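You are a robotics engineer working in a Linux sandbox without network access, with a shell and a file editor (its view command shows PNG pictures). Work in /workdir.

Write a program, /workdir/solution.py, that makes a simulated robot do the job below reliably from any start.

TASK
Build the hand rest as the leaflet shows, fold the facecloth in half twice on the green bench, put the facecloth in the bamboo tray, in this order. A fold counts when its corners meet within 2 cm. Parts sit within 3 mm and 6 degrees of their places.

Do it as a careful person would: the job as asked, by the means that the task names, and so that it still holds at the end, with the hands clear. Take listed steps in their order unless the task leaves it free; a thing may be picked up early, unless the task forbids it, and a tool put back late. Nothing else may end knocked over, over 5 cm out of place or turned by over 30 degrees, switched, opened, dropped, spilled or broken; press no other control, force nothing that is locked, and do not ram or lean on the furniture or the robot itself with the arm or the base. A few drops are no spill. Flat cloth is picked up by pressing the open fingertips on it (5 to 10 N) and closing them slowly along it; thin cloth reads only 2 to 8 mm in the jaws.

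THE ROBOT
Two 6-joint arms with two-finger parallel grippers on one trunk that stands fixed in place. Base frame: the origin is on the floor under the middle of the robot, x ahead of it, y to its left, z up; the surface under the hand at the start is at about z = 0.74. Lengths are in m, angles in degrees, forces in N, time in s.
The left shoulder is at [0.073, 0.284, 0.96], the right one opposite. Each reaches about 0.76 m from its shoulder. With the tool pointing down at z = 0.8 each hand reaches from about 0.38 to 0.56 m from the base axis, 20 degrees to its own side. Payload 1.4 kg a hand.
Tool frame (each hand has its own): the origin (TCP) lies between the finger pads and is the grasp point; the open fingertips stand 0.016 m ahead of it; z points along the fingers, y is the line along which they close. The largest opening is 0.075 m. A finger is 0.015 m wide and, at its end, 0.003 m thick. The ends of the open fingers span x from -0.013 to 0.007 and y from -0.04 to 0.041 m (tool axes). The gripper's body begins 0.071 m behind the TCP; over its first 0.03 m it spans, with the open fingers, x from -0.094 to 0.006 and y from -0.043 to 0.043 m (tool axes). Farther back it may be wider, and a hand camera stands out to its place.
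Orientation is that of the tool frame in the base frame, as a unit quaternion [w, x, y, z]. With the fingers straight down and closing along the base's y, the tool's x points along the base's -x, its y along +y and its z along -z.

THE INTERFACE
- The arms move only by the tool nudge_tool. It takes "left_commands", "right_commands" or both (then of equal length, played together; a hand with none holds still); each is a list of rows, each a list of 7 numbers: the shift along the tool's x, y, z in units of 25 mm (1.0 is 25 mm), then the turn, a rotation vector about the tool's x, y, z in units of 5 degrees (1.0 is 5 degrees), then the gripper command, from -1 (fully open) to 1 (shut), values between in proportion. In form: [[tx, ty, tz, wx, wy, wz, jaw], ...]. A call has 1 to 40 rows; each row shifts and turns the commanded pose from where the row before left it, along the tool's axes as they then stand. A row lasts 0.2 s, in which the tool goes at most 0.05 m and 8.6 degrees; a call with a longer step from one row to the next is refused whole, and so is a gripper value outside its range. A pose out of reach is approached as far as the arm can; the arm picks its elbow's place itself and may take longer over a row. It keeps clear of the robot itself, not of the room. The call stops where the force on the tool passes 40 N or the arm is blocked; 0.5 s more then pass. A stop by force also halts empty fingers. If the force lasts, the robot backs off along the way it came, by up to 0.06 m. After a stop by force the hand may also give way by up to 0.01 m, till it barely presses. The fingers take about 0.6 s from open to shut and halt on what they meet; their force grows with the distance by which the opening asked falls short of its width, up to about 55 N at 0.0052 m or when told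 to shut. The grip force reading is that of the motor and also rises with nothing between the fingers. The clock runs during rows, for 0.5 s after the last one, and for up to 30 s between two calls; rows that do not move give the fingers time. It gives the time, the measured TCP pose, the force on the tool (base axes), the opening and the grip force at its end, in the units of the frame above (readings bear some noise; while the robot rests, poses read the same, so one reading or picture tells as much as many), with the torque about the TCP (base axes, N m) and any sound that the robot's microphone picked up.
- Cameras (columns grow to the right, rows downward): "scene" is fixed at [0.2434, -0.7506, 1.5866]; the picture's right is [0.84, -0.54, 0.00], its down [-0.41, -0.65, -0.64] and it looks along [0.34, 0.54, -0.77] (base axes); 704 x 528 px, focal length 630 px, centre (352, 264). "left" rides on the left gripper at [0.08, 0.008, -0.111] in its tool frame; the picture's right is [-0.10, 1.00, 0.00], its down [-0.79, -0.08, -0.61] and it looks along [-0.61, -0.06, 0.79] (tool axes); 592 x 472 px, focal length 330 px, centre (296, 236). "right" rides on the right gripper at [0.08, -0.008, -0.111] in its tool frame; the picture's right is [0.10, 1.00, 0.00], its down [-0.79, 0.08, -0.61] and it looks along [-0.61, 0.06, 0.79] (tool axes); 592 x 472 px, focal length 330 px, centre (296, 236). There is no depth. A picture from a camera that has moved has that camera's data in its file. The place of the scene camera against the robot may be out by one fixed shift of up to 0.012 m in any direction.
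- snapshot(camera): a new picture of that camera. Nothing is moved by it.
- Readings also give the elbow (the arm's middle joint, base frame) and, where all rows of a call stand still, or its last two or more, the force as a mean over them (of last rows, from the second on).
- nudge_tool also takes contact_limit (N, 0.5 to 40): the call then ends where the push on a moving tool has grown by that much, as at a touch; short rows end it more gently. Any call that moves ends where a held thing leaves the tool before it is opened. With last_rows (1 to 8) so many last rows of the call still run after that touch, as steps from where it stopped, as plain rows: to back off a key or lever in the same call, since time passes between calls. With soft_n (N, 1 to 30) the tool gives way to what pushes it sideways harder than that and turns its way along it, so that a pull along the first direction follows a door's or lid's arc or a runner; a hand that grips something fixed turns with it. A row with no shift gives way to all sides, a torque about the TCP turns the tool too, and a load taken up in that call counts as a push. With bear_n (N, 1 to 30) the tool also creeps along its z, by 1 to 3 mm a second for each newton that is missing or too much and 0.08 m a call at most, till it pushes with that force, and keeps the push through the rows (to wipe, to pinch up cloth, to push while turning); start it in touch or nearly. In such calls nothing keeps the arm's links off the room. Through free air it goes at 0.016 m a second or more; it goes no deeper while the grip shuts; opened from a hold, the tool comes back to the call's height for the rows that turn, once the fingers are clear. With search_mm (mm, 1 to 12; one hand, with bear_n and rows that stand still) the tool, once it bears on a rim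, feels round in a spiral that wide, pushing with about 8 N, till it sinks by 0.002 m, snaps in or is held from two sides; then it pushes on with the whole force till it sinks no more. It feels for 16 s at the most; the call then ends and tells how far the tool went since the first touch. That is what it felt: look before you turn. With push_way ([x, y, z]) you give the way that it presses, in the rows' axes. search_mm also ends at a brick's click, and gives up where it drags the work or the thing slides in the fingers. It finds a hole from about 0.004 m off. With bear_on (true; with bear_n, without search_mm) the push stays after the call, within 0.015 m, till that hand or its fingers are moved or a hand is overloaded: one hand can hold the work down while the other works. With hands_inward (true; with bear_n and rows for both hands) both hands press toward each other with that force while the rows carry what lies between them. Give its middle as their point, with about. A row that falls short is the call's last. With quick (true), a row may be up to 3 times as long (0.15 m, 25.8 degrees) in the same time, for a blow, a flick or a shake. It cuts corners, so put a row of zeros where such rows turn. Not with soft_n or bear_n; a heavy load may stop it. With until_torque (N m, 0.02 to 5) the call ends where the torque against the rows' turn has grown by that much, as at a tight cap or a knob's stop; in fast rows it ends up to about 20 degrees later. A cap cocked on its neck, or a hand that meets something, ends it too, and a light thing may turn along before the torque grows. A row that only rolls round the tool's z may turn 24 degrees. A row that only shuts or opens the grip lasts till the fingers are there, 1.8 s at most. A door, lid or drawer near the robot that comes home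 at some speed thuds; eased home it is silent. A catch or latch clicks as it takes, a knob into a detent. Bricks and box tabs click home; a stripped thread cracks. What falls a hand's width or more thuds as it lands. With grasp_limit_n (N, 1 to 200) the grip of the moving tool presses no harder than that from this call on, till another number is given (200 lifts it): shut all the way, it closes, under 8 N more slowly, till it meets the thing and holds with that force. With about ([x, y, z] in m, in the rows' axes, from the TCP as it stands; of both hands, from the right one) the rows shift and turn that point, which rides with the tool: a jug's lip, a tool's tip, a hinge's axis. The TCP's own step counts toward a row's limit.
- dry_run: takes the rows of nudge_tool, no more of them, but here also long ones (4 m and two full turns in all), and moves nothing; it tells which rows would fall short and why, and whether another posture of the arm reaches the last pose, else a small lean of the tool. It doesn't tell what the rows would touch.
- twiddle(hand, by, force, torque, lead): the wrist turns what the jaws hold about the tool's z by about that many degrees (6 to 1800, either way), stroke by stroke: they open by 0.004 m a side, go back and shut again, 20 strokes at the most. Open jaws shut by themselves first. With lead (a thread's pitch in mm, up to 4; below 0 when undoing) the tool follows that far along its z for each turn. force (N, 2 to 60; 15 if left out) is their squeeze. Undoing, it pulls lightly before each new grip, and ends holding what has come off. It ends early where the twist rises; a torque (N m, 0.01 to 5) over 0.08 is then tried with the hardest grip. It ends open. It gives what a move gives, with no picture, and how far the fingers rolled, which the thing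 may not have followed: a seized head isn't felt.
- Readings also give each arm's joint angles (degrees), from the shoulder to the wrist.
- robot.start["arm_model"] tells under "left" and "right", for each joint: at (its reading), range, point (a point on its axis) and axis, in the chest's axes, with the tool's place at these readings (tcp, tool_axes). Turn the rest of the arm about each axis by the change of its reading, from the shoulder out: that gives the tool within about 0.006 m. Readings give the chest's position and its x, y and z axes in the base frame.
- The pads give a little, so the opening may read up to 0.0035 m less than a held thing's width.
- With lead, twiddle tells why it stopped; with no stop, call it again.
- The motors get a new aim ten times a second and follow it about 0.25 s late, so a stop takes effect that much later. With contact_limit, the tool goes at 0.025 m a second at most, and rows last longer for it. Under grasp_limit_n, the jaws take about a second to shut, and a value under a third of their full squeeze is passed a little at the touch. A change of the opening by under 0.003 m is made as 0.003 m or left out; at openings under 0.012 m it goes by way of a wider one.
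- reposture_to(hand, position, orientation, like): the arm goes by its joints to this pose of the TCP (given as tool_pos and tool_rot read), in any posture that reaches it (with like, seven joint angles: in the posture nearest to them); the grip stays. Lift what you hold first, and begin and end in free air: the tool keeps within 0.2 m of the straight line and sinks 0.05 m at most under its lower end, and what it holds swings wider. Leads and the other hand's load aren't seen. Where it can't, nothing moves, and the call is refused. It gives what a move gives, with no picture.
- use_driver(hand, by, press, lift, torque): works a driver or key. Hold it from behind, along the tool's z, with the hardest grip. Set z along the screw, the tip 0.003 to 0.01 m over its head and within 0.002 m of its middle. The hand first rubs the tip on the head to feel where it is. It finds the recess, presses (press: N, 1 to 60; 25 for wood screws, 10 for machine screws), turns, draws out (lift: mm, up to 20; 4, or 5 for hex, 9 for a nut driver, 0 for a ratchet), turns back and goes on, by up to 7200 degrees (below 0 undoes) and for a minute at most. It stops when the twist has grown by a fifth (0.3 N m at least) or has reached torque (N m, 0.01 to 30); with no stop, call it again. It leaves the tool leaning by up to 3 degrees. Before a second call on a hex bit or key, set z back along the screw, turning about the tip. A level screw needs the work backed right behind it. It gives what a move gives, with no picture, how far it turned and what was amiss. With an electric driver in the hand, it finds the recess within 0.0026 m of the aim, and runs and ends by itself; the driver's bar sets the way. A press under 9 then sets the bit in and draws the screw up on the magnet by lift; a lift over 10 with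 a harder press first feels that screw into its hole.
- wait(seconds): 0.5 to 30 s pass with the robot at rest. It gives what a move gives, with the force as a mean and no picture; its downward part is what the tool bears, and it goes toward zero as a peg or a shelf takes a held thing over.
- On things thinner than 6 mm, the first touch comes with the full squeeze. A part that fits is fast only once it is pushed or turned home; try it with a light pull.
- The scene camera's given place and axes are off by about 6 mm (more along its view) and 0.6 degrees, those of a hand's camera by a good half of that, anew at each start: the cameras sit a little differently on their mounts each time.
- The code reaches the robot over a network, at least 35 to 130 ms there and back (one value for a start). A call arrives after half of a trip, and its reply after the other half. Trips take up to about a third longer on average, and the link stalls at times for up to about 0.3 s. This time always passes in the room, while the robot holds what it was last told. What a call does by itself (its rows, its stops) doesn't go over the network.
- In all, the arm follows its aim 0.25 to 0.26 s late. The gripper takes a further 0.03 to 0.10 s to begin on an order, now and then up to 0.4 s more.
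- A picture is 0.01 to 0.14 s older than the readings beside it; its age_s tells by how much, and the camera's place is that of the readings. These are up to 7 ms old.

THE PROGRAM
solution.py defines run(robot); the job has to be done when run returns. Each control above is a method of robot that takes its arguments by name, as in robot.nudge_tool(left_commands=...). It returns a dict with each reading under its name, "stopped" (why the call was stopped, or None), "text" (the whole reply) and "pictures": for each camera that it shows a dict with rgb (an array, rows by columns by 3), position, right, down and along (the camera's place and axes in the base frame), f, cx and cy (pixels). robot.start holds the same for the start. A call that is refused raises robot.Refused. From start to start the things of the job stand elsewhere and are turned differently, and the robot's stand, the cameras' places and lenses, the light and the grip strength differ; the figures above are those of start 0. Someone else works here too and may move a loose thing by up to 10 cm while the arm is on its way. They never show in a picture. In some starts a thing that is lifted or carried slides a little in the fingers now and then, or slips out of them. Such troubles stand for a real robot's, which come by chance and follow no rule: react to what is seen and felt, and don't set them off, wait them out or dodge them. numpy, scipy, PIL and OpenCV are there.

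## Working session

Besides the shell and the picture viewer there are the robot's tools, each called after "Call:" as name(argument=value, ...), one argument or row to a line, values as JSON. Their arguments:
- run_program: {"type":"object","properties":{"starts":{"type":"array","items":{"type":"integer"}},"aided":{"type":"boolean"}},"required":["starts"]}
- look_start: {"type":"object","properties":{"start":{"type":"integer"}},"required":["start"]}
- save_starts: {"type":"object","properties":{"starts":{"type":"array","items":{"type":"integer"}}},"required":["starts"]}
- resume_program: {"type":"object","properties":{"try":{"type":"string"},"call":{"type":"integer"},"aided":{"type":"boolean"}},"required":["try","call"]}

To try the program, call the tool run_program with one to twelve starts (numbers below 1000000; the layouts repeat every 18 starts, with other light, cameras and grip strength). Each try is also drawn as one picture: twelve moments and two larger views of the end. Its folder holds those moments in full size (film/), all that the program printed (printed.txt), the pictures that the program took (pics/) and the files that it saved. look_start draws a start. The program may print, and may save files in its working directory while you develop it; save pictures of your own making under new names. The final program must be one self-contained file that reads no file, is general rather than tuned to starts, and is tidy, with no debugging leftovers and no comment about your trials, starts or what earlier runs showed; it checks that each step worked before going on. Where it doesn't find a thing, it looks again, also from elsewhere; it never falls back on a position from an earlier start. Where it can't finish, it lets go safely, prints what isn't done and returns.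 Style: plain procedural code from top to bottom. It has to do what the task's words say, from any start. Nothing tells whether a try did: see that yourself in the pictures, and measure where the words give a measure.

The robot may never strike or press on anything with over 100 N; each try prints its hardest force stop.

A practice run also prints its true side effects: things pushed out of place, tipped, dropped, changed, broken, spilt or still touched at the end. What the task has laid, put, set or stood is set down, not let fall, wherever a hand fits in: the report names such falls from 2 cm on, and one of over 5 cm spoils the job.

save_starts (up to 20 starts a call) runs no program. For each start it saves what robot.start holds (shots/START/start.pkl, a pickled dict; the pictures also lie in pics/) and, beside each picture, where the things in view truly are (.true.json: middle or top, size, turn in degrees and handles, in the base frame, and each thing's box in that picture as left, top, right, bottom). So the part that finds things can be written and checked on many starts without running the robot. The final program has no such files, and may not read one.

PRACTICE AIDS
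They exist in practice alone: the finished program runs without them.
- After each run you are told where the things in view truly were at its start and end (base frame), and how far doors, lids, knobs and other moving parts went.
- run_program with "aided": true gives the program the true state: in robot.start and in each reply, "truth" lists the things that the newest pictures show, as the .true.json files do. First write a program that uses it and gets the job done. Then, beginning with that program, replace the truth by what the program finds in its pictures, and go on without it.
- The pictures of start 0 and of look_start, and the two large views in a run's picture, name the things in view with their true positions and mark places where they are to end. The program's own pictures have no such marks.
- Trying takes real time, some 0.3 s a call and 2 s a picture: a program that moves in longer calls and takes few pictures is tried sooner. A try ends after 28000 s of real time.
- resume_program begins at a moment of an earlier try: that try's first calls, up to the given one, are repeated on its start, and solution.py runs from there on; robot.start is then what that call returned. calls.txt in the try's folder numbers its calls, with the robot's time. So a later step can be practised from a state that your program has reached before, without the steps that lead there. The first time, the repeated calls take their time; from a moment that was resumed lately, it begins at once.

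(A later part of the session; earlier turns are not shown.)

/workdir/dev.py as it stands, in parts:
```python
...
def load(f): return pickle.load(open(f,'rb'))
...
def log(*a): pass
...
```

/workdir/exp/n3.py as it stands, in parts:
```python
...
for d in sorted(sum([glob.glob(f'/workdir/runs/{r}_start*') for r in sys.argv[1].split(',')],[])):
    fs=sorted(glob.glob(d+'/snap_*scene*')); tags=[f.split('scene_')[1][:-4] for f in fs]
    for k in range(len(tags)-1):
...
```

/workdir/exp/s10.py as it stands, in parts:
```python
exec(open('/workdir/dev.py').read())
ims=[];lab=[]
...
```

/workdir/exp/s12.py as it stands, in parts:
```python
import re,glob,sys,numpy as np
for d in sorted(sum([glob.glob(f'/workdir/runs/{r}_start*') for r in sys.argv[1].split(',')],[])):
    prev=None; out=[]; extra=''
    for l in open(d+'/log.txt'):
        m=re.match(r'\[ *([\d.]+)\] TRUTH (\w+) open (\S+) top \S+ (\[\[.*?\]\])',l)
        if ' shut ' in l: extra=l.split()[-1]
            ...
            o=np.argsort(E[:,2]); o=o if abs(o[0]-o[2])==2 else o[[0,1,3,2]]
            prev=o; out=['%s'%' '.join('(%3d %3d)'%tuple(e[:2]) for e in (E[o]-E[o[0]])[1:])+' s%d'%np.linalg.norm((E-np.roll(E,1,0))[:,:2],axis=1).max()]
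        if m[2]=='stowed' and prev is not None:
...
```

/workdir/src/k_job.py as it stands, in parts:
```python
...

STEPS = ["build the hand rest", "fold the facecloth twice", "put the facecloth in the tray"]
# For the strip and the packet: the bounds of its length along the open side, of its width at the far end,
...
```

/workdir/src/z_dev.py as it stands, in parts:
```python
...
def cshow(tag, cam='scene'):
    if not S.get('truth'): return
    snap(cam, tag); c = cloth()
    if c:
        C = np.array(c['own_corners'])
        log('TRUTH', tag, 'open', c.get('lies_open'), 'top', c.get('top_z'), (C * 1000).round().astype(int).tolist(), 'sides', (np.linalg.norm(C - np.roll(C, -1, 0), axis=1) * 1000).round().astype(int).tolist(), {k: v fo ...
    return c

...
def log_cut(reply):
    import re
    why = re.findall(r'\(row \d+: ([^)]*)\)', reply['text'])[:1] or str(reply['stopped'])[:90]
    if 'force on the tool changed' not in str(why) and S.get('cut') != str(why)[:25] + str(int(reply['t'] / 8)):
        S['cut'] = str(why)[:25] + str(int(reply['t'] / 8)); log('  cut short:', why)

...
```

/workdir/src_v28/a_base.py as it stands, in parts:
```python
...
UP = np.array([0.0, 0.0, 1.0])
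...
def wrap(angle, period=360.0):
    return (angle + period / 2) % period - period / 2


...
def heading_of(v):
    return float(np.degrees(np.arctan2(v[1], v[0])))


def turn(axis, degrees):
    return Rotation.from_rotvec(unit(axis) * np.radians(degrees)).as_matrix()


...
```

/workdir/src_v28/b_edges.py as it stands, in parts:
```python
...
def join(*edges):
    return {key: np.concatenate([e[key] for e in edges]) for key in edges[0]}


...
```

```bash
cd /workdir && cat > exp/s15.py <<'E'
# per stow: offsets of the layers in the packet's own frame before and after
exec(open('/workdir/dev.py').read())
import re
def offs(E,o,h): return ' '.join('(%3d %3d)'%tuple((turn(UP,-h)@e)[:2]) for e in (E[o]-E[o[0]])[1:])+' s%d'%np.linalg.norm((E-np.roll(E,1,0))[:,:2],axis=1).max()
for d in sorted(sum([glob.glob(f'/workdir/runs/{r}_start*') for r in sys.argv[1].split(',')],[])):
    o=None; out=[]; yaw=0
    T=[ (load(f)) for f in sorted(glob.glob(d+'/snap_*scene*')) if re.search('(folded|fetched|stowed)',f)]
    info=[l for l in open(d+'/log.txt')]
    for r in T:
        c=[q for q in r['truth'] if q['name']=='facecloth']
        if not c: continue
        c=c[0]; E=np.array(c['own_corners'])*1000; t=r['now']['t']
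        if r['tag']=='folded':
            if np.ptp(E[:,:2],axis=0).max()>70: continue
            o=np.argsort(E[:,2]); o=o if abs(o[0]-o[2])==2 else o[[0,1,3,2]]
        if o is None: continue
        C=np.array(c['corners']); sides=[heading_of(a-b) for a,b in zip(C,np.roll(C,1,0))]
        m=np.degrees(np.angle(np.exp(4j*np.radians(sides)).mean()))/4
        dg=heading_of(E.mean(0)/1000-np.array(c['centre']))+45; h=dg+wrap(m-dg,90)
        near=[l for l in info if abs(float(re.match(r'\[ *([\d.]+)',l)[1] if l[0]=='[' else 0)-t)<1.5]
        fit=[re.sub(r'[\[\]]|\. |\s+',' ',l[15:]).split() for l in near if 'FIT 2' in l]
        s='  %-7s@%4d %s h%d'%(r['tag'],t,offs(E,o,h),h)
        if r['tag']=='stowed':
            prev=[l for l in info if l[0]=='[' and float(l[1:7])<t]
            s+=' o%s'%[l.split()[-1] for l in prev if ' shut ' in l][-1]+' '+[l[11:].strip() for l in prev if ' seize ' in l][-1][6:]+' '+''.join([l.split()[-2] for l in prev[-25:] if 'UNDER' in l][-1:])+' '+''.join(re.sub(r'\s+',' ',l[12:]) for l in near if 'OUT' in l)
            s+=' CUT'*sum('cut short' in l for l in prev[-25:])
        out.append(s+(' FIT '+' '.join(x.split('.')[0] for x in fit[0][:4]) if fit else ''))
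    print(d.split('start')[-1]); print('\n'.join(out))
E
python3 exp/s15.py 066 | cut -c1-190
```

```text
180
  folded @ 614 (  8   4) (  2   7) ( -8   2) s12 h4 FIT 159 158 8 11
  stowed @ 675 ( 15   2) ( 23  -1) (  9 -10) s16 h-102 o0.0084 right 10 30 000000000  [6.1] [ -4.9 -17.7 -3. ] 12 -92  CUT FIT 158 157 9 17
  stowed @ 697 ( 16   1) ( 24  -2) (  9 -11) s16 h-103 o0.0084 right 10 30 000000000  [3.8] [ -4.8 -16.2 -3. ] 12 -92  CUT FIT 158 157 10 16
181
  folded @ 514 (  2   0) ( 11  17) (-11   0) s29 h1 FIT 158 154 5 17
  fetched@ 550 (  1   0) (  9  13) (-18  -4) s33 h-14
  stowed @ 609 ( 11  -4) ( 18   4) ( -2 -24) s35 h-74 o0.0089 right 1 10 000000000  [-2.1] [14.8 12.6 -3. ] -6 -44  CUT FIT 151 159 23 25
182
  folded @ 527 (  1   1) ( 11  20) (-11  10) s24 h-2 FIT 158 148 7 16
  fetched@ 563 (  2   1) ( 11  17) (-14   5) s28 h-12
  stowed @ 616 (  3  -2) ( 14   4) (-11 -14) s32 h-4 o0.0089 right 0 10 000000000  [-14.3] [13.2 0.9 -3. ] -2 21  CUT FIT 170 157 17 20
183
  folded @ 650 (  6   2) ( 13   7) ( -6  -4) s23 h-4 FIT 160 162 9 16
  stowed @ 708 ( 13  -1) ( 24   2) (  6 -20) s28 h-104 o0.0083 right 0 20 000000000  [-2.1] [-18.6 -10.8 -3. ] -5 -73  CUT FIT 162 160 17 20
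184
  folded @ 792 (  6   2) ( 12  14) (-13   6) s26 h0 FIT 156 154 7 10
  fetched@ 828 (  6   1) ( 11  10) (-16   2) s28 h-4
  stowed @ 885 (  9  -4) ( 19  -3) ( -4 -20) s29 h-83 o0.0099 right 0 10 000000000  [5.1] [22.7 21.3 -3. ] -3 -59  FIT 155 162 14 23
185
  folded @ 536 ( 10   3) (  9   3) ( -8   2) s18 h8 FIT 160 158 7 6
  fetched@ 571 ( 10   2) (  9   2) (-10   0) s21 h0
  stowed @ 627 ( 16   0) ( 18  -9) ( -2 -21) s24 h58 o0.0083 right 5 25 000000000  [-1.6] [ -3.3 -13.9 -3. ] -5 88  CUT FIT 148 171 16 14
187
  folded @ 949 ( 12   4) ( 11   9) ( -9  11) s21 h15 FIT 161 149 8 15
  stowed @1003 ( 14   5) ( 22   0) (  1  -6) s22 h-38 o0.0085 right 10 30 000000000  [4.8] [ -6.7 -22.4 -3. ] 7 -18  CUT FIT 168 157 13 6
188
  folded @ 820 ( 14  -1) ( 13   9) (  4   0) s15 h9 FIT 156 155 4 12
  fetched@ 856 ( 14  -1) ( 12   8) (  2  -1) s15 h-7
  stowed @ 913 ( 16  -5) ( 26  -4) ( 10 -18) s21 h-8 o0.0084 right 0 20 000000000  [-2.2] [-25.1 -3.7 -3. ] -3 17  FIT 162 161 10 14
189

191
  folded @ 542 (  9   3) (-20 -10) (-31 -15) s35 h5 FIT 157 169 5 25
  fetched@ 568 ( 10   3) (-19 -13) (-34 -17) s38 h-10
  folded @ 792 ( 48   1) ( 21   1) (  0  -9) s50 h12 FIT 174 148 7 15
192
  folded @ 571 (  8   3) (  8   9) ( -8   4) s17 h-3 FIT 158 153 7 10
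  stowed @ 633 ( 18  -5) ( 23 -11) ( 10 -30) s32 h-95 o0.0089 right 5 15 000000000  [5.3] [25.3 9. -3. ] -2 -64  CUT FIT 161 157 12 22
194
  folded @ 455 (  7  -7) (  6 -16) (-10  -8) s18 h8 FIT 155 156 10 4
  stowed @ 513 ( 75  -4) ( 73 -19) ( 59 -25) s75 h-100 o0.0073 right 5 25 000000000  [10.7] [-17.6 -17. -3. ] -7 -71  CUT FIT 145 162 10 29
```

```bash
cd /workdir && ls && wc -l src/*.py && cat build.sh
```

```text
build.sh
dev.py
exp
pics
runs
shots
snaps.py
solution.py
src
src_v15
src_v17
src_v18
src_v19
src_v20
src_v21
src_v22
src_v23
src_v24
src_v25
src_v26
src_v27
src_v28
start0
   253 src/a_base.py
   217 src/b_edges.py
    51 src/c_things.py
   124 src/d_calib.py
   177 src/e_find.py
   145 src/f_reach.py
   336 src/g_build.py
   155 src/h_cloth.py
   593 src/i_handle.py
   225 src/i_then_fold.py
   150 src/j_stow.py
   145 src/k_job.py
   112 src/z_dev.py
  2683 total
#!/bin/bash
# usage: build.sh exp/file.py  -> solution.py = library + dev helpers + experiment
cd /workdir
cat src/[a-y]_*.py src/z_dev.py "$1" > solution.py && python3 -c "import ast;ast.parse(open('solution.py').read())"
python3 exp/undefined.py solution.py
```

```bash
cd /workdir && cat src/i_then_fold.py
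```

```text
# ---------------------------------------------------------------- folding

# The first fold has its frame (x ahead, y left) at the near right corner of the strip that it makes. Its path: how far to the left
# and how high the held edge goes. ENDS: where the fingertips end, from the corners that they meet. The upper layer is laid
# a centimetre ahead of the lower one, which the longer way round the second crease then uses up.
LAY = ((0.005, 0.28), (0.055, 0.255), (0.098, 0.225), (0.155, 0.165), (0.2, 0.105), (0.16, 0.09))
ROLLS = dict(left=-20, right=30)
ENDS = dict(left=np.array([0.004, 0.012, 0.015]), right=np.array([0.025, 0.013, 0.015]))
# The second fold: the hands' height while they roll the crease on, the crease's radius, and how far from the far edge it is to stop.
# HIDDEN: how far to the right the strip's edge lies where the hand's camera loses it.
ROLLING, CREASE, HALF, HIDDEN = 0.066, 0.014, 0.157, 0.05


def box_of(cloth):
    """The corners of the least rectangle round the cloth, in order."""
    box = cv2.boxPoints(cv2.minAreaRect(cloth["outline"][:, :2].astype(np.float32))).astype(float)
    box = np.column_stack([box, np.full(4, CLOTH_Z)])
    return in_order(box if np.cross(box[1] - box[0], box[2] - box[1])[2] > 0 else box[::-1], 5)


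def stops_of(F, out, z, width=SIDE - 2 * INSET):
    """Each hand's place and attitude in the first fold, with the held edge this far to the left and this high."""
    return {hand: (apply(F, [(SIDE + side * width) / 2, out, z]), heading_of(F[:3, 0]), 0, ROLLS[hand]) for hand, (side, _) in SIDES.items()}


def plan_drag(F):
    """Cost and length of the best pull toward the robot for a strip that lies at F, so that its far end is within easy reach."""
    yaw, best = heading_of(F[:3, 0]), (np.inf, 0.0)
    for drag in np.arange(0, 0.151, 0.015):
        far = F @ frame(np.eye(3), [SIDE - drag, 0, 0])
        cost = 3200 * drag ** 2 + bother("right", apply(far, [-0.015, INSET, 0.02]), yaw + 90, 30)
        if cost < best[0]:
            cost += bother("right", apply(far, [0.02, INSET, 0.04]), yaw + 90, 30) + bother("right", far[:3, 3], yaw + 45, 0, 17)
            best = min(best, (cost + bother("left", apply(far, [-0.015, SIDE / 2 - INSET, 0.02]), yaw - 90, 35), drag))
    return best


def strip_cost(F):
    """How awkward it is to make the first fold at F, and then the second."""
    yaw = heading_of(F[:3, 0])
    cost = crowding(apply(F, [(a, b, 0) for a in np.linspace(0, SIDE, 5) for b in (0, 0.2)])) + 0.05 * (yaw - 5) ** 2
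    for out, z in ((-0.015, 0.305), (0.195, 0.105), (0.0, 0.01)):
        stops = stops_of(F, out, z)
        cost += sum(bother(hand, *stop) for hand, stop in stops.items())
        cost += 4000 * max(0, 0.015 - apart({hand: leaning(hand, *stop) for hand, stop in stops.items()}))
    cost += 2 * bother("left", apply(F, [-0.005, 0.13, -0.005]), yaw - 90, 35, 12) + 2 * bother("right", apply(F, [0, 0.01, -0.005]), yaw + 90, 30, -12)
    return cost + plan_drag(F)[0]


def strip_place():
    """The best frame for the first fold, found in steps of a centimetre and five degrees."""
    known = {}

    def place(x, y, yaw):
        return frame(turn(UP, 5 * yaw), [0.01 * x, 0.01 * y, CLOTH_Z])

    def cost(step):
        if step not in known:
            known[step] = strip_cost(place(*step)) + 25 * max(0, 30 - step[0])
        return known[step]
    best = min([(x, y, 1) for x in (30, 33) for y in (-2, 4, 10, 16)], key=cost)
    for _ in range(20):
        best = min([best] + [tuple(best + sign * np.array(d)) for sign in (1, -1) for d in ((1, 0, 0), (0, 1, 0), (0, 0, 1), (1, 1, 0), (0, 1, -1))], key=cost)
    log('strip', np.array(best), round(cost(best)), np.round(plan_drag(place(*best)), 3))  #dev
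    return place(*best)


def hang(F, offs):
    """Lift the held edge till the cloth hangs free and swing it to where the first fold begins; gives the hands' distance, or None."""
    starts = {hand: tips(here(hand)) - offs[hand] for hand in HANDS}
    line, width = heading_of(starts["left"] - starts["right"]), np.linalg.norm((starts["left"] - starts["right"])[:2])
    ends, paths = stops_of(F, -0.018, 0.305, width), {hand: [] for hand in HANDS}
    for s, t in ((0.02, 0), (0.1, 0), (0.25, 0), (0.6, 0), (0.9, 0), (1, 0.2), (1, 0.4), (1, 0.6), (1, 0.8), (1, 1)):
        p = starts["right"] + (ends["right"][0] - starts["right"]) * [t, t, s]
        across = way(line + t * wrap(heading_of(F[:3, 0]) - line))
        for hand, (_, heading, pitch, roll) in ends.items():
            paths[hand].append((p + offs[hand] + width * across * (hand == "left"), facing(hand) + t * wrap(heading - facing(hand)), pitch, t * roll))
    return width if carry(paths, 0.12) else None


def come_down(ends):
    """Bring the fingertips of both hands to these places, as nearly as the cloth between them allows."""
    line = unit(ends["left"] - ends["right"])
    for _ in range(2):
        lacks = {hand: end - tips(here(hand)) for hand, end in ends.items()}
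        pull = max((lacks["left"] - lacks["right"]) @ line / 2, 0) * line
        glide({hand: [shifted(S["aim"][hand], lack - SIDES[hand][0] * pull)] for hand, lack in lacks.items()}, 0.04)
    log('  miss', [(mm(ends[hand] - tips(here(hand))).tolist(), opening(hand)) for hand in ends])  #dev
    cshow('over'); snap('right', 'landing')  #dev


def land_first(F, offs):
    """Bring the held corners down on the lower ones, which each hand looks at while it can see its own; False if the near one is not seen.
    A corner that is not seen is taken to lie as far ahead of its usual place as the other."""
    ahead, left, stops = F[:3, 0], F[:3, 1], stops_of(F, 0, 0)
    usual = {hand: apply(F, [(SIDE - 0.008) * (hand == "left"), 0.01, 0]) + offs[hand] for hand in HANDS}
    marks, sighted, inward = dict(usual), {}, dict(left=unit(2.2 * left - ahead), right=unit(left + ahead))
    for hands, reach, back, z in ((["left"], 0.1, 0.083, 0.06), (HANDS, 0.075, 0.03, 0.04), (["right"], 0.05, 0.009, 0.016), (["right"], 0.025, 0, 0)):
        seen = {hand: outermost(look(hand), marks[hand], inward[hand], reach, 0.004) for hand in hands}
        log('  marks', {hand[0]: (None if p is None else mm(F[:3, :3].T @ (p - usual[hand]))[:2].round().tolist(), opening(hand)) for hand, p in seen.items()})  #dev
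        sighted.update({hand: p for hand, p in seen.items() if p is not None})
        moved = next(((p - usual[hand]) @ ahead for hand, p in sighted.items()), 0)
        marks = {hand: sighted.get(hand, usual[hand] + moved * ahead) for hand in HANDS}
        ends = {hand: mark + F[:3, :3] @ ENDS[hand] for hand, mark in marks.items()}
        ends["right"] += 0.5 * np.clip((marks["right"] - usual["right"]) @ left, 0, 0.04) * left
        if back and not carry({hand: [(end + back * left + z * UP, *stops[hand][1:])] for hand, end in ends.items()}, 0.07):
            return False
    if "right" in sighted:
        come_down(ends)
    return "right" in sighted


def first_fold(cloth):
    """Hang the spread cloth by its near corners, swing it a quarter round, lay half of it out to the left and bring the rest back
    over it, so that a strip lies lengthwise ahead; gives where it then lies."""
    corners, F = in_order(four_corners(cloth)), strip_place()
    options = dict(toward=axes_of(corners)[1])
    offs = seize_pair(corners, (45, 45, 35), plan_pair(corners)[1], left=options, right=options)
    if not offs:
        return cloth["middle"]
    cshow('pinched')  #dev
    for _ in range(3):
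        width = hang(F, offs)
        cshow('hang')  #dev
        rows = [stops_of(F, out, z, width or 0) for out, z in LAY]
        if not (width and carry({hand: [(stops[hand][0] + offs[hand], *stops[hand][1:]) for stops in rows] for hand in HANDS}, 0.09)):
            break
        cshow('laid')  #dev
        if land_first(F, offs):
            let_go(HANDS, -F[:3, 1])
            return apply(F, [SIDE / 2, SIDE / 4, 0])
        if not all(map(holds_cloth, HANDS)):
            break
    set_down(HANDS)
    return apply(F, [SIDE / 2, SIDE / 4, 0])


def under(hand, heading):
    """A frame on the cloth beneath a hand's fingertips."""
    return frame(turn(UP, heading), tips(here(hand)) * [1, 1, 0] + CLOTH_Z * UP)


def see_crease(F):
    """How far the strip's far edge lies ahead of F and of the crease behind it, and its right edge; each None if it is not seen."""
    view = look("right")
    snap('left', 'crease')  #dev
    cloth, eye = cloth_in(chart(view)), apply(inverse(F), view["T"][:3, 3])
    far, rear = (cloth and border(cloth, F, *side) for side in ((0, -0.01, 0.06), (180, -0.08, 0.01)))
    side = cloth and border(cloth, F, -90, 0.03 - rear[0] if rear else -0.06, far[0] - 0.015 if far else 0.015)
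    if not (far and rear):
        log('  nocrease', far, rear, side)  #dev
        return far and far[0], None, side
    slant = np.arctan2(eye[0] + rear[0], eye[2])
    length = far[0] + rear[0] - CREASE * (np.tan(slant) + 1 / np.cos(slant) - np.pi / 2)
    log('  crease z %d far %d/%d rear %d/%d D %d' % (1000 * (tips(here('right'))[2] - CLOTH_Z), 1000 * far[0], far[1], 1000 * rear[0], rear[1], 1000 * length), side and 'side %d/%d' % (1000 * side[0], side[1]), opening('left'), opening('right'))  #dev
    return far[0], length, side


def land_second(heading, across, inset, attitudes):
    """Roll the crease on till it halves the strip, then lay the held end on the far one; False if the crease is not seen or the hold is lost.
    across: the way from the right hand to the left one; inset: how far from the right edge the right hand holds."""
    def step(F, ahead, left, z):
        ends = dict(right=apply(F, [ahead, left, z]), left=apply(F, across + [ahead, left, z]))
        lags = {hand: tips(S["aim"][hand]) - tips(pose(hand)) for hand in HANDS}
        return carry({hand: [(end + lags[hand], *attitudes[hand])] for hand, end in ends.items()}, 0.06) and ends

    def aside(side, at):
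        return inset - 0.005 - (side[0] - at * np.tan(np.radians(side[1])) if side else HIDDEN)
    for gain in (1.5, 2, 2, 2, 2):
        F = under("right", heading)
        far, length, side = see_crease(F)
        if length is None:
            if not step(F, 0.01, 0, ROLLING - 0.01):
                return False
            continue
        lacking = max(min(length - HALF, (far - 0.064) / gain), 0)
        if lacking < 0.003:
            break
        if not step(F, gain * lacking, aside(side, gain * lacking), ROLLING):
            return False
    if length is None:
        return False
    left = aside(side, far)
    if not step(F, 2 * lacking + 0.018, left, 0.036):
        return False
    cshow('low')  #dev
    end, F = apply(F, [far, left, 0]), under("right", heading)
    side, end = see_crease(F)[2], apply(inverse(F), end)
    ends = step(F, end[0] - 0.032, np.clip(aside(side, end[0]), end[1] - 0.008, end[1] + 0.008) if side else end[1], 0.02)
    if ends:
        come_down(ends)
    return bool(ends)


def second_fold(cloth):
    """Pinch both layers at the strip's two near corners, draw it nearer and take them over onto the far ones; gives where it then lies."""
    corners = box_of(cloth)
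    ahead, left = axes_of(corners)
    drag = plan_drag(frame(turn(UP, heading_of(ahead)), corners[0]))[1]
    beside = leaning("left", corners[3] + 0.01 * ahead - 0.03 * left, heading_of(-left), 35)
    offs = seize_pair(corners, (45, 45, 45), beside, right=dict(toward=left, leeway=0, grip=BOTH_LAYERS),
                      left=dict(toward=-left, leeway=0, grip=dict(BOTH_LAYERS, least=0.001)))
    if not offs:
        return cloth["middle"]
    cshow('pinched')  #dev
    starts = {hand: under(hand, 0)[:3, 3] for hand in HANDS}
    held = cloth_in(chart(look("right")))
    edge = held and border(held, under("right", heading_of(ahead)), -90, 0.035, 0.12)
    inset = np.clip(edge[0] - 0.05 * np.tan(np.radians(edge[1])), 0.005, 0.04) if edge else INSET
    attitudes = {hand: (heading_of(-side * left), np.degrees(np.arcsin(-side * here(hand)[:3, 2] @ left))) for hand, (side, _) in SIDES.items()}
    far = corners[1] + offs["right"] * [1, 1, 0] - max(drag - 0.03, 0) * ahead
    length = (far - starts["right"]) @ ahead
    lift = [(0, 0.04 + 0.3 * drag), (0, 0.055 + drag)] if drag else [(0.01, 0.025), (0.05, 0.06)]
    arc = lift + [(max(length - 0.19, 0), 0.075 + 0.35 * drag), (length - 0.15, 0.1), (length - 0.125, 0.095), (length - 0.105, ROLLING + 0.004)]
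    across = np.array([(offs["left"] - offs["right"]) @ ahead, (starts["left"] - starts["right"]) @ left + 0.005, 0])
    log('  drag', drag, round(length, 3), mm(across), [round(a[1]) for a in attitudes.values()], 'inset', mm([inset]), edge)  #dev
    laid = carry({hand: [(starts[hand] + s * ahead + z * UP, *attitudes[hand]) for s, z in arc] for hand in HANDS}, 0.08)
    cshow('laid')  #dev
    if laid and land_second(heading_of(ahead), across, inset, attitudes):
        let_go(HANDS, ahead)
    else:
        set_down(HANDS)
    return far - SIDE / 4 * (ahead - left)
```

```bash
cd /workdir && cat src/j_stow.py src/k_job.py src/z_dev.py
```

```text
# ---------------------------------------------------------------- the folded cloth into the tray

# The packet is pinched at its open side, HOLD from the far edge, with the fingers closing at a SLANT to that side: the top layer,
# which slips outward in a pinch, then also slips ahead, where it is short. GRIP: where the fingertips then are, from the packet's middle.
# SKEW: by how much the packet turns as it is laid. Its path: how far before the end and how high the hold is.
HOLD, SLANT, GRIP, SKEW = 0.022, 35, (0.028, -0.035), 10
STOW_PATH = ((0.17, 0.21), (0.17, 0.175), (0.15, 0.145), (0.115, 0.113), (0.075, 0.077), (0.032, 0.04), (0, 0.014))
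PLEAT = dict(PINCH, width=0.07, tilt=0, draw=0, force=10, most=0.04)


def well():
    return tray() @ frame(np.eye(3), [*WELL_MIDDLE, WELL_FLOOR])


def plan_stow(hand):
    """The best of the four ways for the packet to lie in the well: the way on and the stops that lay it out there."""
    plans = []
    for quarter in range(0, 360, 90):
        G = well() @ frame(turn(UP, quarter), 0)
        onward = way(heading_of(G[:3, 0]) - SKEW - 46)
        for pitch, roll in ((pitch, roll) for pitch in range(-15, 31, 5) for roll in (15, 5)):
            stops = [(apply(G, [*GRIP, z]) - s * onward, heading_of(G[:3, 0]) - SKEW + SLANT, pitch, roll) for s, z in STOW_PATH]
            poses = [leaning(hand, *stop) for stop in stops[1::2] + stops[-1:]]
            flaps = np.array([p + s * np.cross(UP, onward) - 0.09 * UP for p, *_ in stops[:4] for s in (-0.08, -0.04, 0.04, 0.08)])
            cost = abs(pitch - 10) + 2 * (15 - roll) + 3 * np.degrees(np.linalg.norm(offset(poses[-1], down_pose(*stops[-1]))[3:]))
            cost += 1500 * max(0, 0.015 - gap_to(flaps, *rest_box())) + 15 * max(0, 5 - min(slack(hand, T) for T in poses))
            cost += 3 * max(0, *[abs(wrap(heading - heading_of(p - S["arm"][hand]["base"]))) - 105 for p, heading, *_ in stops])
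            poses.append(shifted(poses[-1], 0.02 * onward))
            cost += 3000 * max(0, 0.018 - min(gap_to(apply(T, gripper_points(0.04)), *rest_box()) for T in poses))
            plans.append((cost, onward, stops))
    log('  stow', hand, [round(min(p[0] for p in plans[k:k + 20])) for k in (0, 20, 40, 60)], np.round(min(plans, key=lambda plan: plan[0])[2][0][1:]))  #dev
    return min(plans, key=lambda plan: plan[0])[1:]


def plan_hold(hand, corners, grip, hold=None):
    """Cost and pose of the pinch at the packet's open side, and the tool's heading and pitch in it."""
    ahead = axes_of(corners)[0]
    heading, hold = heading_of(ahead) + SLANT, corners[1] - HOLD * ahead if hold is None else hold
    cost, T = plan_pinch(hand, hold, way(heading + 90), 0, 0, grip, toward=way(heading))
    return cost, T, heading, np.degrees(np.arcsin(T[:3, 2] @ way(heading)))


def find_hold(view, F):
    """Where the picture shows the place on the packet's open side at which it is to be held; F: a frame at its far right corner.
    The far edge is seen by its upper layers."""
    low, high = cloth_in(chart(view)), cloth_in(chart(view, CLOTH_Z + 3 * LAYER))
    side, far = low and border(low, F, -90, -0.075, -0.02), high and border(high, F, 0, 0.02, 0.08)
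    log('  hold', side and mm(side[:1]), side and round(side[1]), far and mm(far[:1]), far and round(far[1]))  #dev
    if not side:
        return None
    at = (far[0] - 0.04 * np.tan(np.radians(far[1])) if far else 0) - HOLD
    return apply(F, [at, at * np.tan(np.radians(side[1])) - side[0], 0])


def take_packet(hand, corners, grip):
    """Pinch all layers at the packet's open side and lift it part way; gives the tool's heading and pitch, or None if a layer stays behind."""
    ahead, left = axes_of(corners)
    hold = find_hold(hover(hand, plan_hold(hand, corners, grip)[1]), frame(turn(UP, heading_of(ahead)), corners[1]))
    cost, T, heading, pitch = plan_hold(hand, corners, grip, hold)
    log('  seize', hand, round(min(cost, 999)), round(pitch))  #dev
    if hold is None or cost > 200:
        return None
    if pinch(hand, T, way(heading + 90), grip):
        cshow('pinched'); snap(hand, 'pinched')  #dev
        low, start = S["aim"][hand], tips(here(hand))
        carry({hand: [(start + s * (left - ahead) + z * UP, heading, pitch, 15) for s, z in ((0.01, 0.035), (0.04, 0.085))]}, 0.08)
        bared = [hold + a * ahead + b * left for a in (-0.015, -0.005, 0.005) for b in (0.01, 0.02, 0.03)]
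        left_behind = sample(chart(look(hand)), cells(bared), nearest=True) == PINK
        log('  UNDER', ''.join(map(str, 1 * left_behind)), opening(hand)); cshow('raised')  #dev
        if opening(hand) > grip["least"] and left_behind.mean() < 0.3:
            return heading, pitch
        move(hand, low, speed=0.06)
    return let_go([hand], ahead - left, 0.0)


def swing_over(hand, start, end, hanging):
    """Carry hanging cloth of this length from one stop to another, higher where the hand rest is in the way."""
    base, path = S["arm"][hand]["base"], []
    over_rest = beyond(np.linspace(start[0], end[0], 20), *rest_box()).min() < 0.07
    first, last = ([wrap(heading - heading_of(p - base)), *lean] for p, heading, *lean in (start, end))
    for p, (swing, *lean) in zip(np.linspace(start[0], end[0], 7), np.linspace(first, last, 7)):
        p[2] = max(p[2], BENCH_Z + hanging + 0.13) if over_rest else p[2]
        path.append((p, heading_of(p - base) + swing, *lean))
    return carry({hand: [start] + path}, 0.1)


def drawn_in(hand, p, radius):
    """The place p, taken toward the arm's base till it lies within this radius of it."""
    out = (p - S["arm"][hand]["base"]) * [1, 1, 0]
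    return p - max(0, np.linalg.norm(out) - radius) * unit(out)


def stow(hand, cloth):
    """Lift the packet, take it over and lay it out in the well; gives where it then lies."""
    park(other(hand))
    overview(hand)
    onward, stops = plan_stow(hand)
    grip = dict(ALL_LAYERS, pitch=np.clip(stops[-1][2], 5, 20))
    cloth = fetch(cloth, lambda corners: plan_hold(hand, corners, grip)[0], 12)
    park(other(hand))
    held = take_packet(hand, box_of(cloth), grip)
    if held is None:
        return cloth["middle"]
    top = drawn_in(hand, (tips(here(hand)) + 0.05 * way(held[0] + 100)) * [1, 1, 0] + (BENCH_Z + 0.22) * UP, 0.5)
    swing_over(hand, (top, *held, 15), stops[0], 0.17)
    log('  lifted', opening(hand)); cshow('hang')  #dev
    carry({hand: stops}, 0.07)
    log('  laid', opening(hand), mm(tips(here(hand)) - stops[-1][0])); cshow('laid'); snap(hand, 'held')  #dev
    let_go([hand], onward, 0.0)
    S["laid"] = stops[-1][1]
    return well()[:3, 3]


def in_well(cloth):
    return beyond(cloth["outline"], well(), WELL_SIZE).max() < 0.006


def over_tray(cloth):
    return beyond(cloth["outline"], tray(), TRAY_SIZE).min() < 0


def slip_in(hand, cloth):
    """Slide a packet that lies on the well's rim into the well; gives where it then lies."""
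    shift = well()[:3, 3] - box_of(cloth).mean(0)
    start = cloth["middle"] + 0.02 * unit(shift)
    log('SLIP', mm(shift))  #dev
    pull(hand, start, start + shift, 5)
    return well()[:3, 3]


def take_back(hand, cloth):
    """Pinch up a pleat of a cloth that lies on the tray and lay it out on the bench, turned as it lay before; gives where it then lies."""
    park(other(hand))
    spot, heading = spot_on(cloth, well()[:3, 3], 0.04) * [1, 1, 0] + (well()[2, 3] + 2 * LAYER) * UP, S["laid"]
    T = leaning(hand, spot, heading)
    travel(hand, shifted(T, 0.05 * UP), width=PLEAT["width"], speed=0.25)
    log('TAKE BACK', spot)  #dev
    if not pinch(hand, T, T[:3, 1], dict(PLEAT, above=spot[2] - BENCH_Z)):
        let_go([hand])
        return cloth["middle"]
    square = in_order(target_for(box_of(cloth), 0))
    near, middle = (square[0] + square[3]) / 2, square.mean(0)
    carry({hand: [(spot + 0.15 * UP, heading)]})
    swing_over(hand, (drawn_in(hand, spot + 0.33 * UP, 0.42), heading), (near + 0.33 * UP, SLANT), 0.25)
    cshow('hang')  #dev
    carry({hand: [(near + s * (middle - near) + z * UP, SLANT) for s, z in ((0.1, 0.2), (0.5, 0.11), (1, 0.025))]})
    let_go([hand], width=0.06)
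    return middle


# ---------------------------------------------------------------- the job

STEPS = ["build the hand rest", "fold the facecloth twice", "put the facecloth in the tray"]
# For the strip and the packet: the bounds of its length along the open side, of its width at the far end,
# and of the notches that a corner out of place leaves at the near and the far end of the open side.
BOUNDS = {1: np.array([[0.3, 0.316], [0.141, 0.153], [0, 0.016], [0, 0.0145]]),
          2: np.array([[0.151, 0.166], [0.146, 0.165], [0, 0.013], [0, 0.02]])}


def outline_error(cloth, folds):
    """By how much the outline departs from that of a cloth whose corners meet."""
    corners = box_of(cloth)
    x, y, _ = apply(inverse(frame(turn(UP, heading_of(axes_of(corners)[0])), corners[0])), cloth["outline"]).T

    def span(along, across, first):
        slices = [along[np.abs(across - at) < 0.002] for at in first + np.arange(0, 0.031, 0.0025)]
        return np.mean([np.ptp(part) if len(part) else 0.0 for part in slices])
    sizes = np.array([span(x, y, 0.018), span(y, x, x.max() - 0.055), *np.linalg.norm(cloth["outline"] - corners[:2, None], axis=2).min(1)])
    low, high = BOUNDS[folds].T
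    log('FIT', folds, mm(sizes[:3]), mm(sizes[3:]), mm([x.max(), y.max()]))  #dev
    return max(*(low - sizes), *(sizes - high), x.max() - high[0] - 0.005, y.max() - high[1] - 0.006)


def flatten(cloth):
    """Spread the cloth till it is ready to be folded: draw its corners out while that helps, then hang it and lay it out.
    One that will not spread is shaken out by a corner."""
    pulls, before = 0, 0.0
    for step in range(1, 31):
        cshow('state')  #dev
        corners = in_order(four_corners(cloth))
        flat, handy, growing = is_flat(cloth, corners), plan_pair(corners)[0] < 80, cloth["area"] > 1.03 * before
        before, pulls = cloth["area"], pulls + 1 + (not growing)
        if S['now']['t'] > S.get('until', 1e9) + 100: break  #dev
        if flat and handy:
            return cloth
        if step > 2 and squares()[1].min() > 700:
            raise Unfinished("the bench has no free place that both hands reach")
        if step % 11 == 0 and cloth["area"] < 0.8 * SIDE ** 2:
            where, pulls, before = shake_out(HANDS[step % 2], cloth), 0, 0.0
        elif handy and np.linalg.norm(corners[0] - corners[3]) > np.clip(0.28 - 0.02 * pulls, 0.12, 0.21):
            where, pulls, before = hang_and_lay(corners), 0, 0.0
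        elif growing and cloth["area"] < 0.9 * SIDE ** 2:
            where = stretch(cloth, corners)
        else:
            where = present(cloth, corners)
        cloth = survey(where)
    raise Unfinished("the facecloth would not lie flat")


def unfold(cloth):
    """Open a cloth that lies as a packet or as a strip."""
    for _ in range(3):
        if cloth["area"] < 0.42 * SIDE ** 2:
            cloth = survey(reopen(fetch(cloth, peeling_cost, 90), 4))
        elif outline_error(cloth, 1) < 0.03:
            cloth = survey(reopen(cloth, 2))
        else:
            break
        cshow('undone')  #dev
    return cloth


def fold_twice(cloth, folded):
    """Fold the cloth and check each fold; one whose corners do not meet is opened and made anew. folded: whether it has been before."""
    for attempt in range(7):
        leeway = 0.001 * attempt
        if S['now']['t'] > S.get('until', 1e9): break  #dev
        cloth = survey(first_fold(flatten(unfold(cloth) if attempt or folded else cloth)))
        cshow('folded')  #dev
        for _ in range(3):
            if outline_error(cloth, 1) < leeway:
                cloth = survey(second_fold(cloth))
                cshow('folded')  #dev
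        if outline_error(cloth, 2) < leeway:
            return cloth
    raise Unfinished("the folds did not come out right")


def put_in_tray(hand, cloth):
    """Stow the packet, trying anew while it lies unharmed beside the well; gives the cloth."""
    for _ in range(4):
        over_well = beyond(cloth["middle"], well(), WELL_SIZE) < 0
        cloth = survey(slip_in(hand, cloth) if over_well else stow(hand, cloth))
        cshow('stowed'); log('OUT', mm([beyond(cloth["outline"], well(), WELL_SIZE).max()]), mm(apply(inverse(well()), box_of(cloth).mean(0))), round(wrap(heading_of(axes_of(box_of(cloth))[0]) - heading_of(well()[:3, 0]), 90)), round(S['laid']))  #dev
        if in_well(cloth) or outline_error(cloth, 2) > 0.015:
            break
    return cloth


def fold_and_stow(to_do):
    """Fold the cloth and put it in the well; if its corners have parted on the way, take it out and begin again."""
    hand, cloth = nearest_hand(well()[:3, 3]), survey()
    for attempt in range(3):
        for _ in range(3 if attempt else 0):
            if over_tray(cloth):
                cloth = survey(take_back(hand, cloth))
                cshow('undone')  #dev
        to_do[:] = STEPS[1:]
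        cloth = fold_twice(cloth, attempt > 0)
        to_do[:] = STEPS[2:]
        cloth = put_in_tray(hand, cloth)
        if in_well(cloth) and outline_error(cloth, 2) < 0.012:
            return
        if S['now']['t'] > S.get('until', 1e9): break  #dev
    raise Unfinished("the facecloth does not lie neatly in the well")


def clear_hands():
    """Set down whatever is held and take both hands out of the way."""
    set_down([hand for hand in HANDS if S["jaw"][hand] == 0 and 0.001 < opening(hand) < 0.015])
    for hand in HANDS:
        if S["jaw"][hand] == 0 and opening(hand) > 0.015:
            move(hand, shifted(S["aim"][hand], (BENCH_Z - tips(here(hand))[2]) * UP), speed=0.025, contact_limit=6)
            set_jaws(hand, min(opening(hand) + 0.014, MAX_OPENING), 3)
            rise(hand, 0.06)
        park(hand)


def run(robot):
    begin(robot)
    dev_begin(robot)  #dev
    start_filter(robot.start)
    S.update(loose=[], glimpsed=[], mistaken=[], built={}, bamboo={}, bench=0, cloth=None, laid=0.0)
    dev_group()  #dev
    to_do = list(STEPS)
    try:
        view = find_tray(robot.start)
        hand = view["hand"]
        note_parts(view)
        note_bench(chart(view))
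        build_hand_rest(hand)
        to_do[:] = STEPS[1:]
        park(hand)
        meet_tray(other(hand))
        fold_and_stow(to_do)
        log('RECHECK'); park(other(hand)); inspect(hand, [3, 4]); log('STANDS', sorted(S['built']))  #dev
    except (Unfinished, robot.Refused) as reason:
        print("Not done: %s (%s)." % (", ".join(to_do), reason))
        log('FAILED', reason)  #dev
    except Exception:  #dev
        import traceback; log('FAILED', traceback.format_exc()[-700:])  #dev
    clear_hands()
    cshow('end')  #dev


# ---------------------------------------------------------------- dev only
import pickle, time, os
np.set_printoptions(precision=4, suppress=True, linewidth=200)
NAME = {'leg': 'brass leg', 'bridge': 'walnut bridge', 'cushion': 'wrist cushion'}

def truth(name, key='centre'):
    return [t for t in S.get('truth') or [] if t['name'] == NAME.get(name, name) and key in t]

def tframe(t): return frame(turn(UP, t['yaw']), t['centre'])

def log(*a):
    with open('log.txt', 'a') as f: print(f"[{S['now']['t']:6.1f}]", *a, file=f)

def slim(r): return {k: v for k, v in r.items() if k not in ('pictures', 'truth', 'arm_model')}

class Spy:
    def __init__(self, robot):
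        self.r = robot; self.Refused = robot.Refused; self.start = robot.start; self.n = 0
        if 'arm_model' not in self.start:
            self.start = dict(self.start, arm_model=pickle.load(open('/workdir/shots/0/start.pkl', 'rb'))['arm_model'])
    def snapshot(self, camera):
        r = self.r.snapshot(camera=camera); self.n += 1
        if 'truth' in r: S['truth'] = r['truth']
        import inspect as _inspect
        tag = S.pop('tag', None) or [f.function for f in _inspect.stack(0)[1:] if f.function not in ('look', 'snap', '<listcomp>', '<dictcomp>')][0]
        keep = {k: S[k] for k in S if k not in ('robot', 'now', 'truth', 'arm', 'views')}
        p = dict(r['pictures'][camera]); p['rgb'] = np.asarray(p['rgb'], np.uint8)
        pickle.dump(dict(pic=p, cam=camera, tag=tag, truth=r.get('truth'), now=slim(S['now']), S=keep), open(f'snap_{self.n:03d}_{camera}_{tag}.pkl', 'wb'))
        return r
    def __getattr__(self, name):
        def call(**kw):
            r = getattr(self.r, name)(**kw)
            with open('calls.pkl', 'ab') as f: pickle.dump(dict(name=name, kw=kw, reply=slim(r), aim=dict(S['aim'])), f)
            return r
        return call

def snap(cam, tag=''):
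    S['tag'] = tag
    return S['robot'].snapshot(camera=cam)['pictures'][cam]

def dev_begin(robot):
    spy = Spy(robot); begin(spy); S['truth'] = robot.start.get('truth')

def show(tag, hand):
    r = S['now']
    D = inverse(S['aim'][hand]) @ pose(hand)
    log(f"{tag:10s} {hand[0]} p={here(hand)[:3,3] if 'x' in S else pose(hand)[:3,3]} err={((pose(hand)[:3,3]-S['aim'][hand][:3,3])*1000).round(1)} rot={np.degrees(rotvec(D[:3,:3])).round(1)} F={r[hand+'_contact_force']} open={r[hand+'_opening']} ff={r[hand+'_finger_force']} stop={r['stopped']}")

def mm(x): return (np.array(x) * [1000, 1000, 1000, 57.3, 57.3, 57.3][:len(x)]).round(1)

def in_tray(kind):
    t = truth('bamboo tray')
    if not t: return []
    T = tframe(t[0])
    return [(mm(apply(inverse(T), p['centre'])).tolist(), round(wrap(p['yaw'] - t[0]['yaw'], 180)), p.get('tilt')) for p in truth(kind)]

def off_truth(kind, T):
    t = truth('bamboo tray')
    if not t or not truth(kind): return ''
    mine = apply(inverse(tray()), T[:3, 3])
    return 'err ' + str(mm(min((mine - apply(inverse(tframe(t[0])), p['centre']) for p in truth(kind)), key=np.linalg.norm)))

def cloth():
    t = truth('facecloth')
    return t[0] if t else None

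def cshow(tag, cam='scene'):
    if not S.get('truth'): return
    snap(cam, tag); c = cloth()
    if c:
        C = np.array(c['own_corners'])
        log('TRUTH', tag, 'open', c.get('lies_open'), 'top', c.get('top_z'), (C * 1000).round().astype(int).tolist(), 'sides', (np.linalg.norm(C - np.roll(C, -1, 0), axis=1) * 1000).round().astype(int).tolist(), {k: v for k, v in c.items() if k not in ('name', 'box', 'corners', 'centre', 'top_z', 'own_corners', 'lies_open')} or '')
    return c

def prepare(robot):
    dev_begin(robot); start_filter(S['robot'].start)
    S.update(loose=[], glimpsed=[], mistaken=[], built={}, bamboo={}, bench=0, cloth=None, pulls=0)
    view = find_tray(S['robot'].start); note_parts(view); first = view['hand']
    note_bench(chart(view))
    park(first)
    meet_tray(other(first))
    return first

def log_cut(reply):
    import re
    why = re.findall(r'\(row \d+: ([^)]*)\)', reply['text'])[:1] or str(reply['stopped'])[:90]
    if 'force on the tool changed' not in str(why) and S.get('cut') != str(why)[:25] + str(int(reply['t'] / 8)):
        S['cut'] = str(why)[:25] + str(int(reply['t'] / 8)); log('  cut short:', why)

def revive(robot, folder, t=None):
    import glob
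    dev_begin(robot)
    rs = [pickle.load(open(f, 'rb')) for f in sorted(glob.glob('/workdir/runs/' + folder + '/snap_*'))]
    r = [r for r in rs if r['now']['t'] <= S['now']['t'] + 0.3][-1]
    S.update(r['S']); S['truth'] = r['truth']

def vlog(*a):
    if S.get('verbose'): log(*a)

def next_params():
    L = open('/workdir/exp/queue.txt').read().splitlines()
    open('/workdir/exp/queue.txt', 'w').write('\n'.join(L[1:]))
    P = eval('dict(' + L[0] + ')'); revive(P.pop('robot', None) or S['pending'], P['src']); log('PARAMS', L[0])
    return P

def box_log(c):
    log('BOX', mm(np.linalg.norm(box_of(c) - np.roll(box_of(c), 1, 0), axis=1)[:2]), round(c['area'], 4))

def dev_group():
    S["until"] = 760
```

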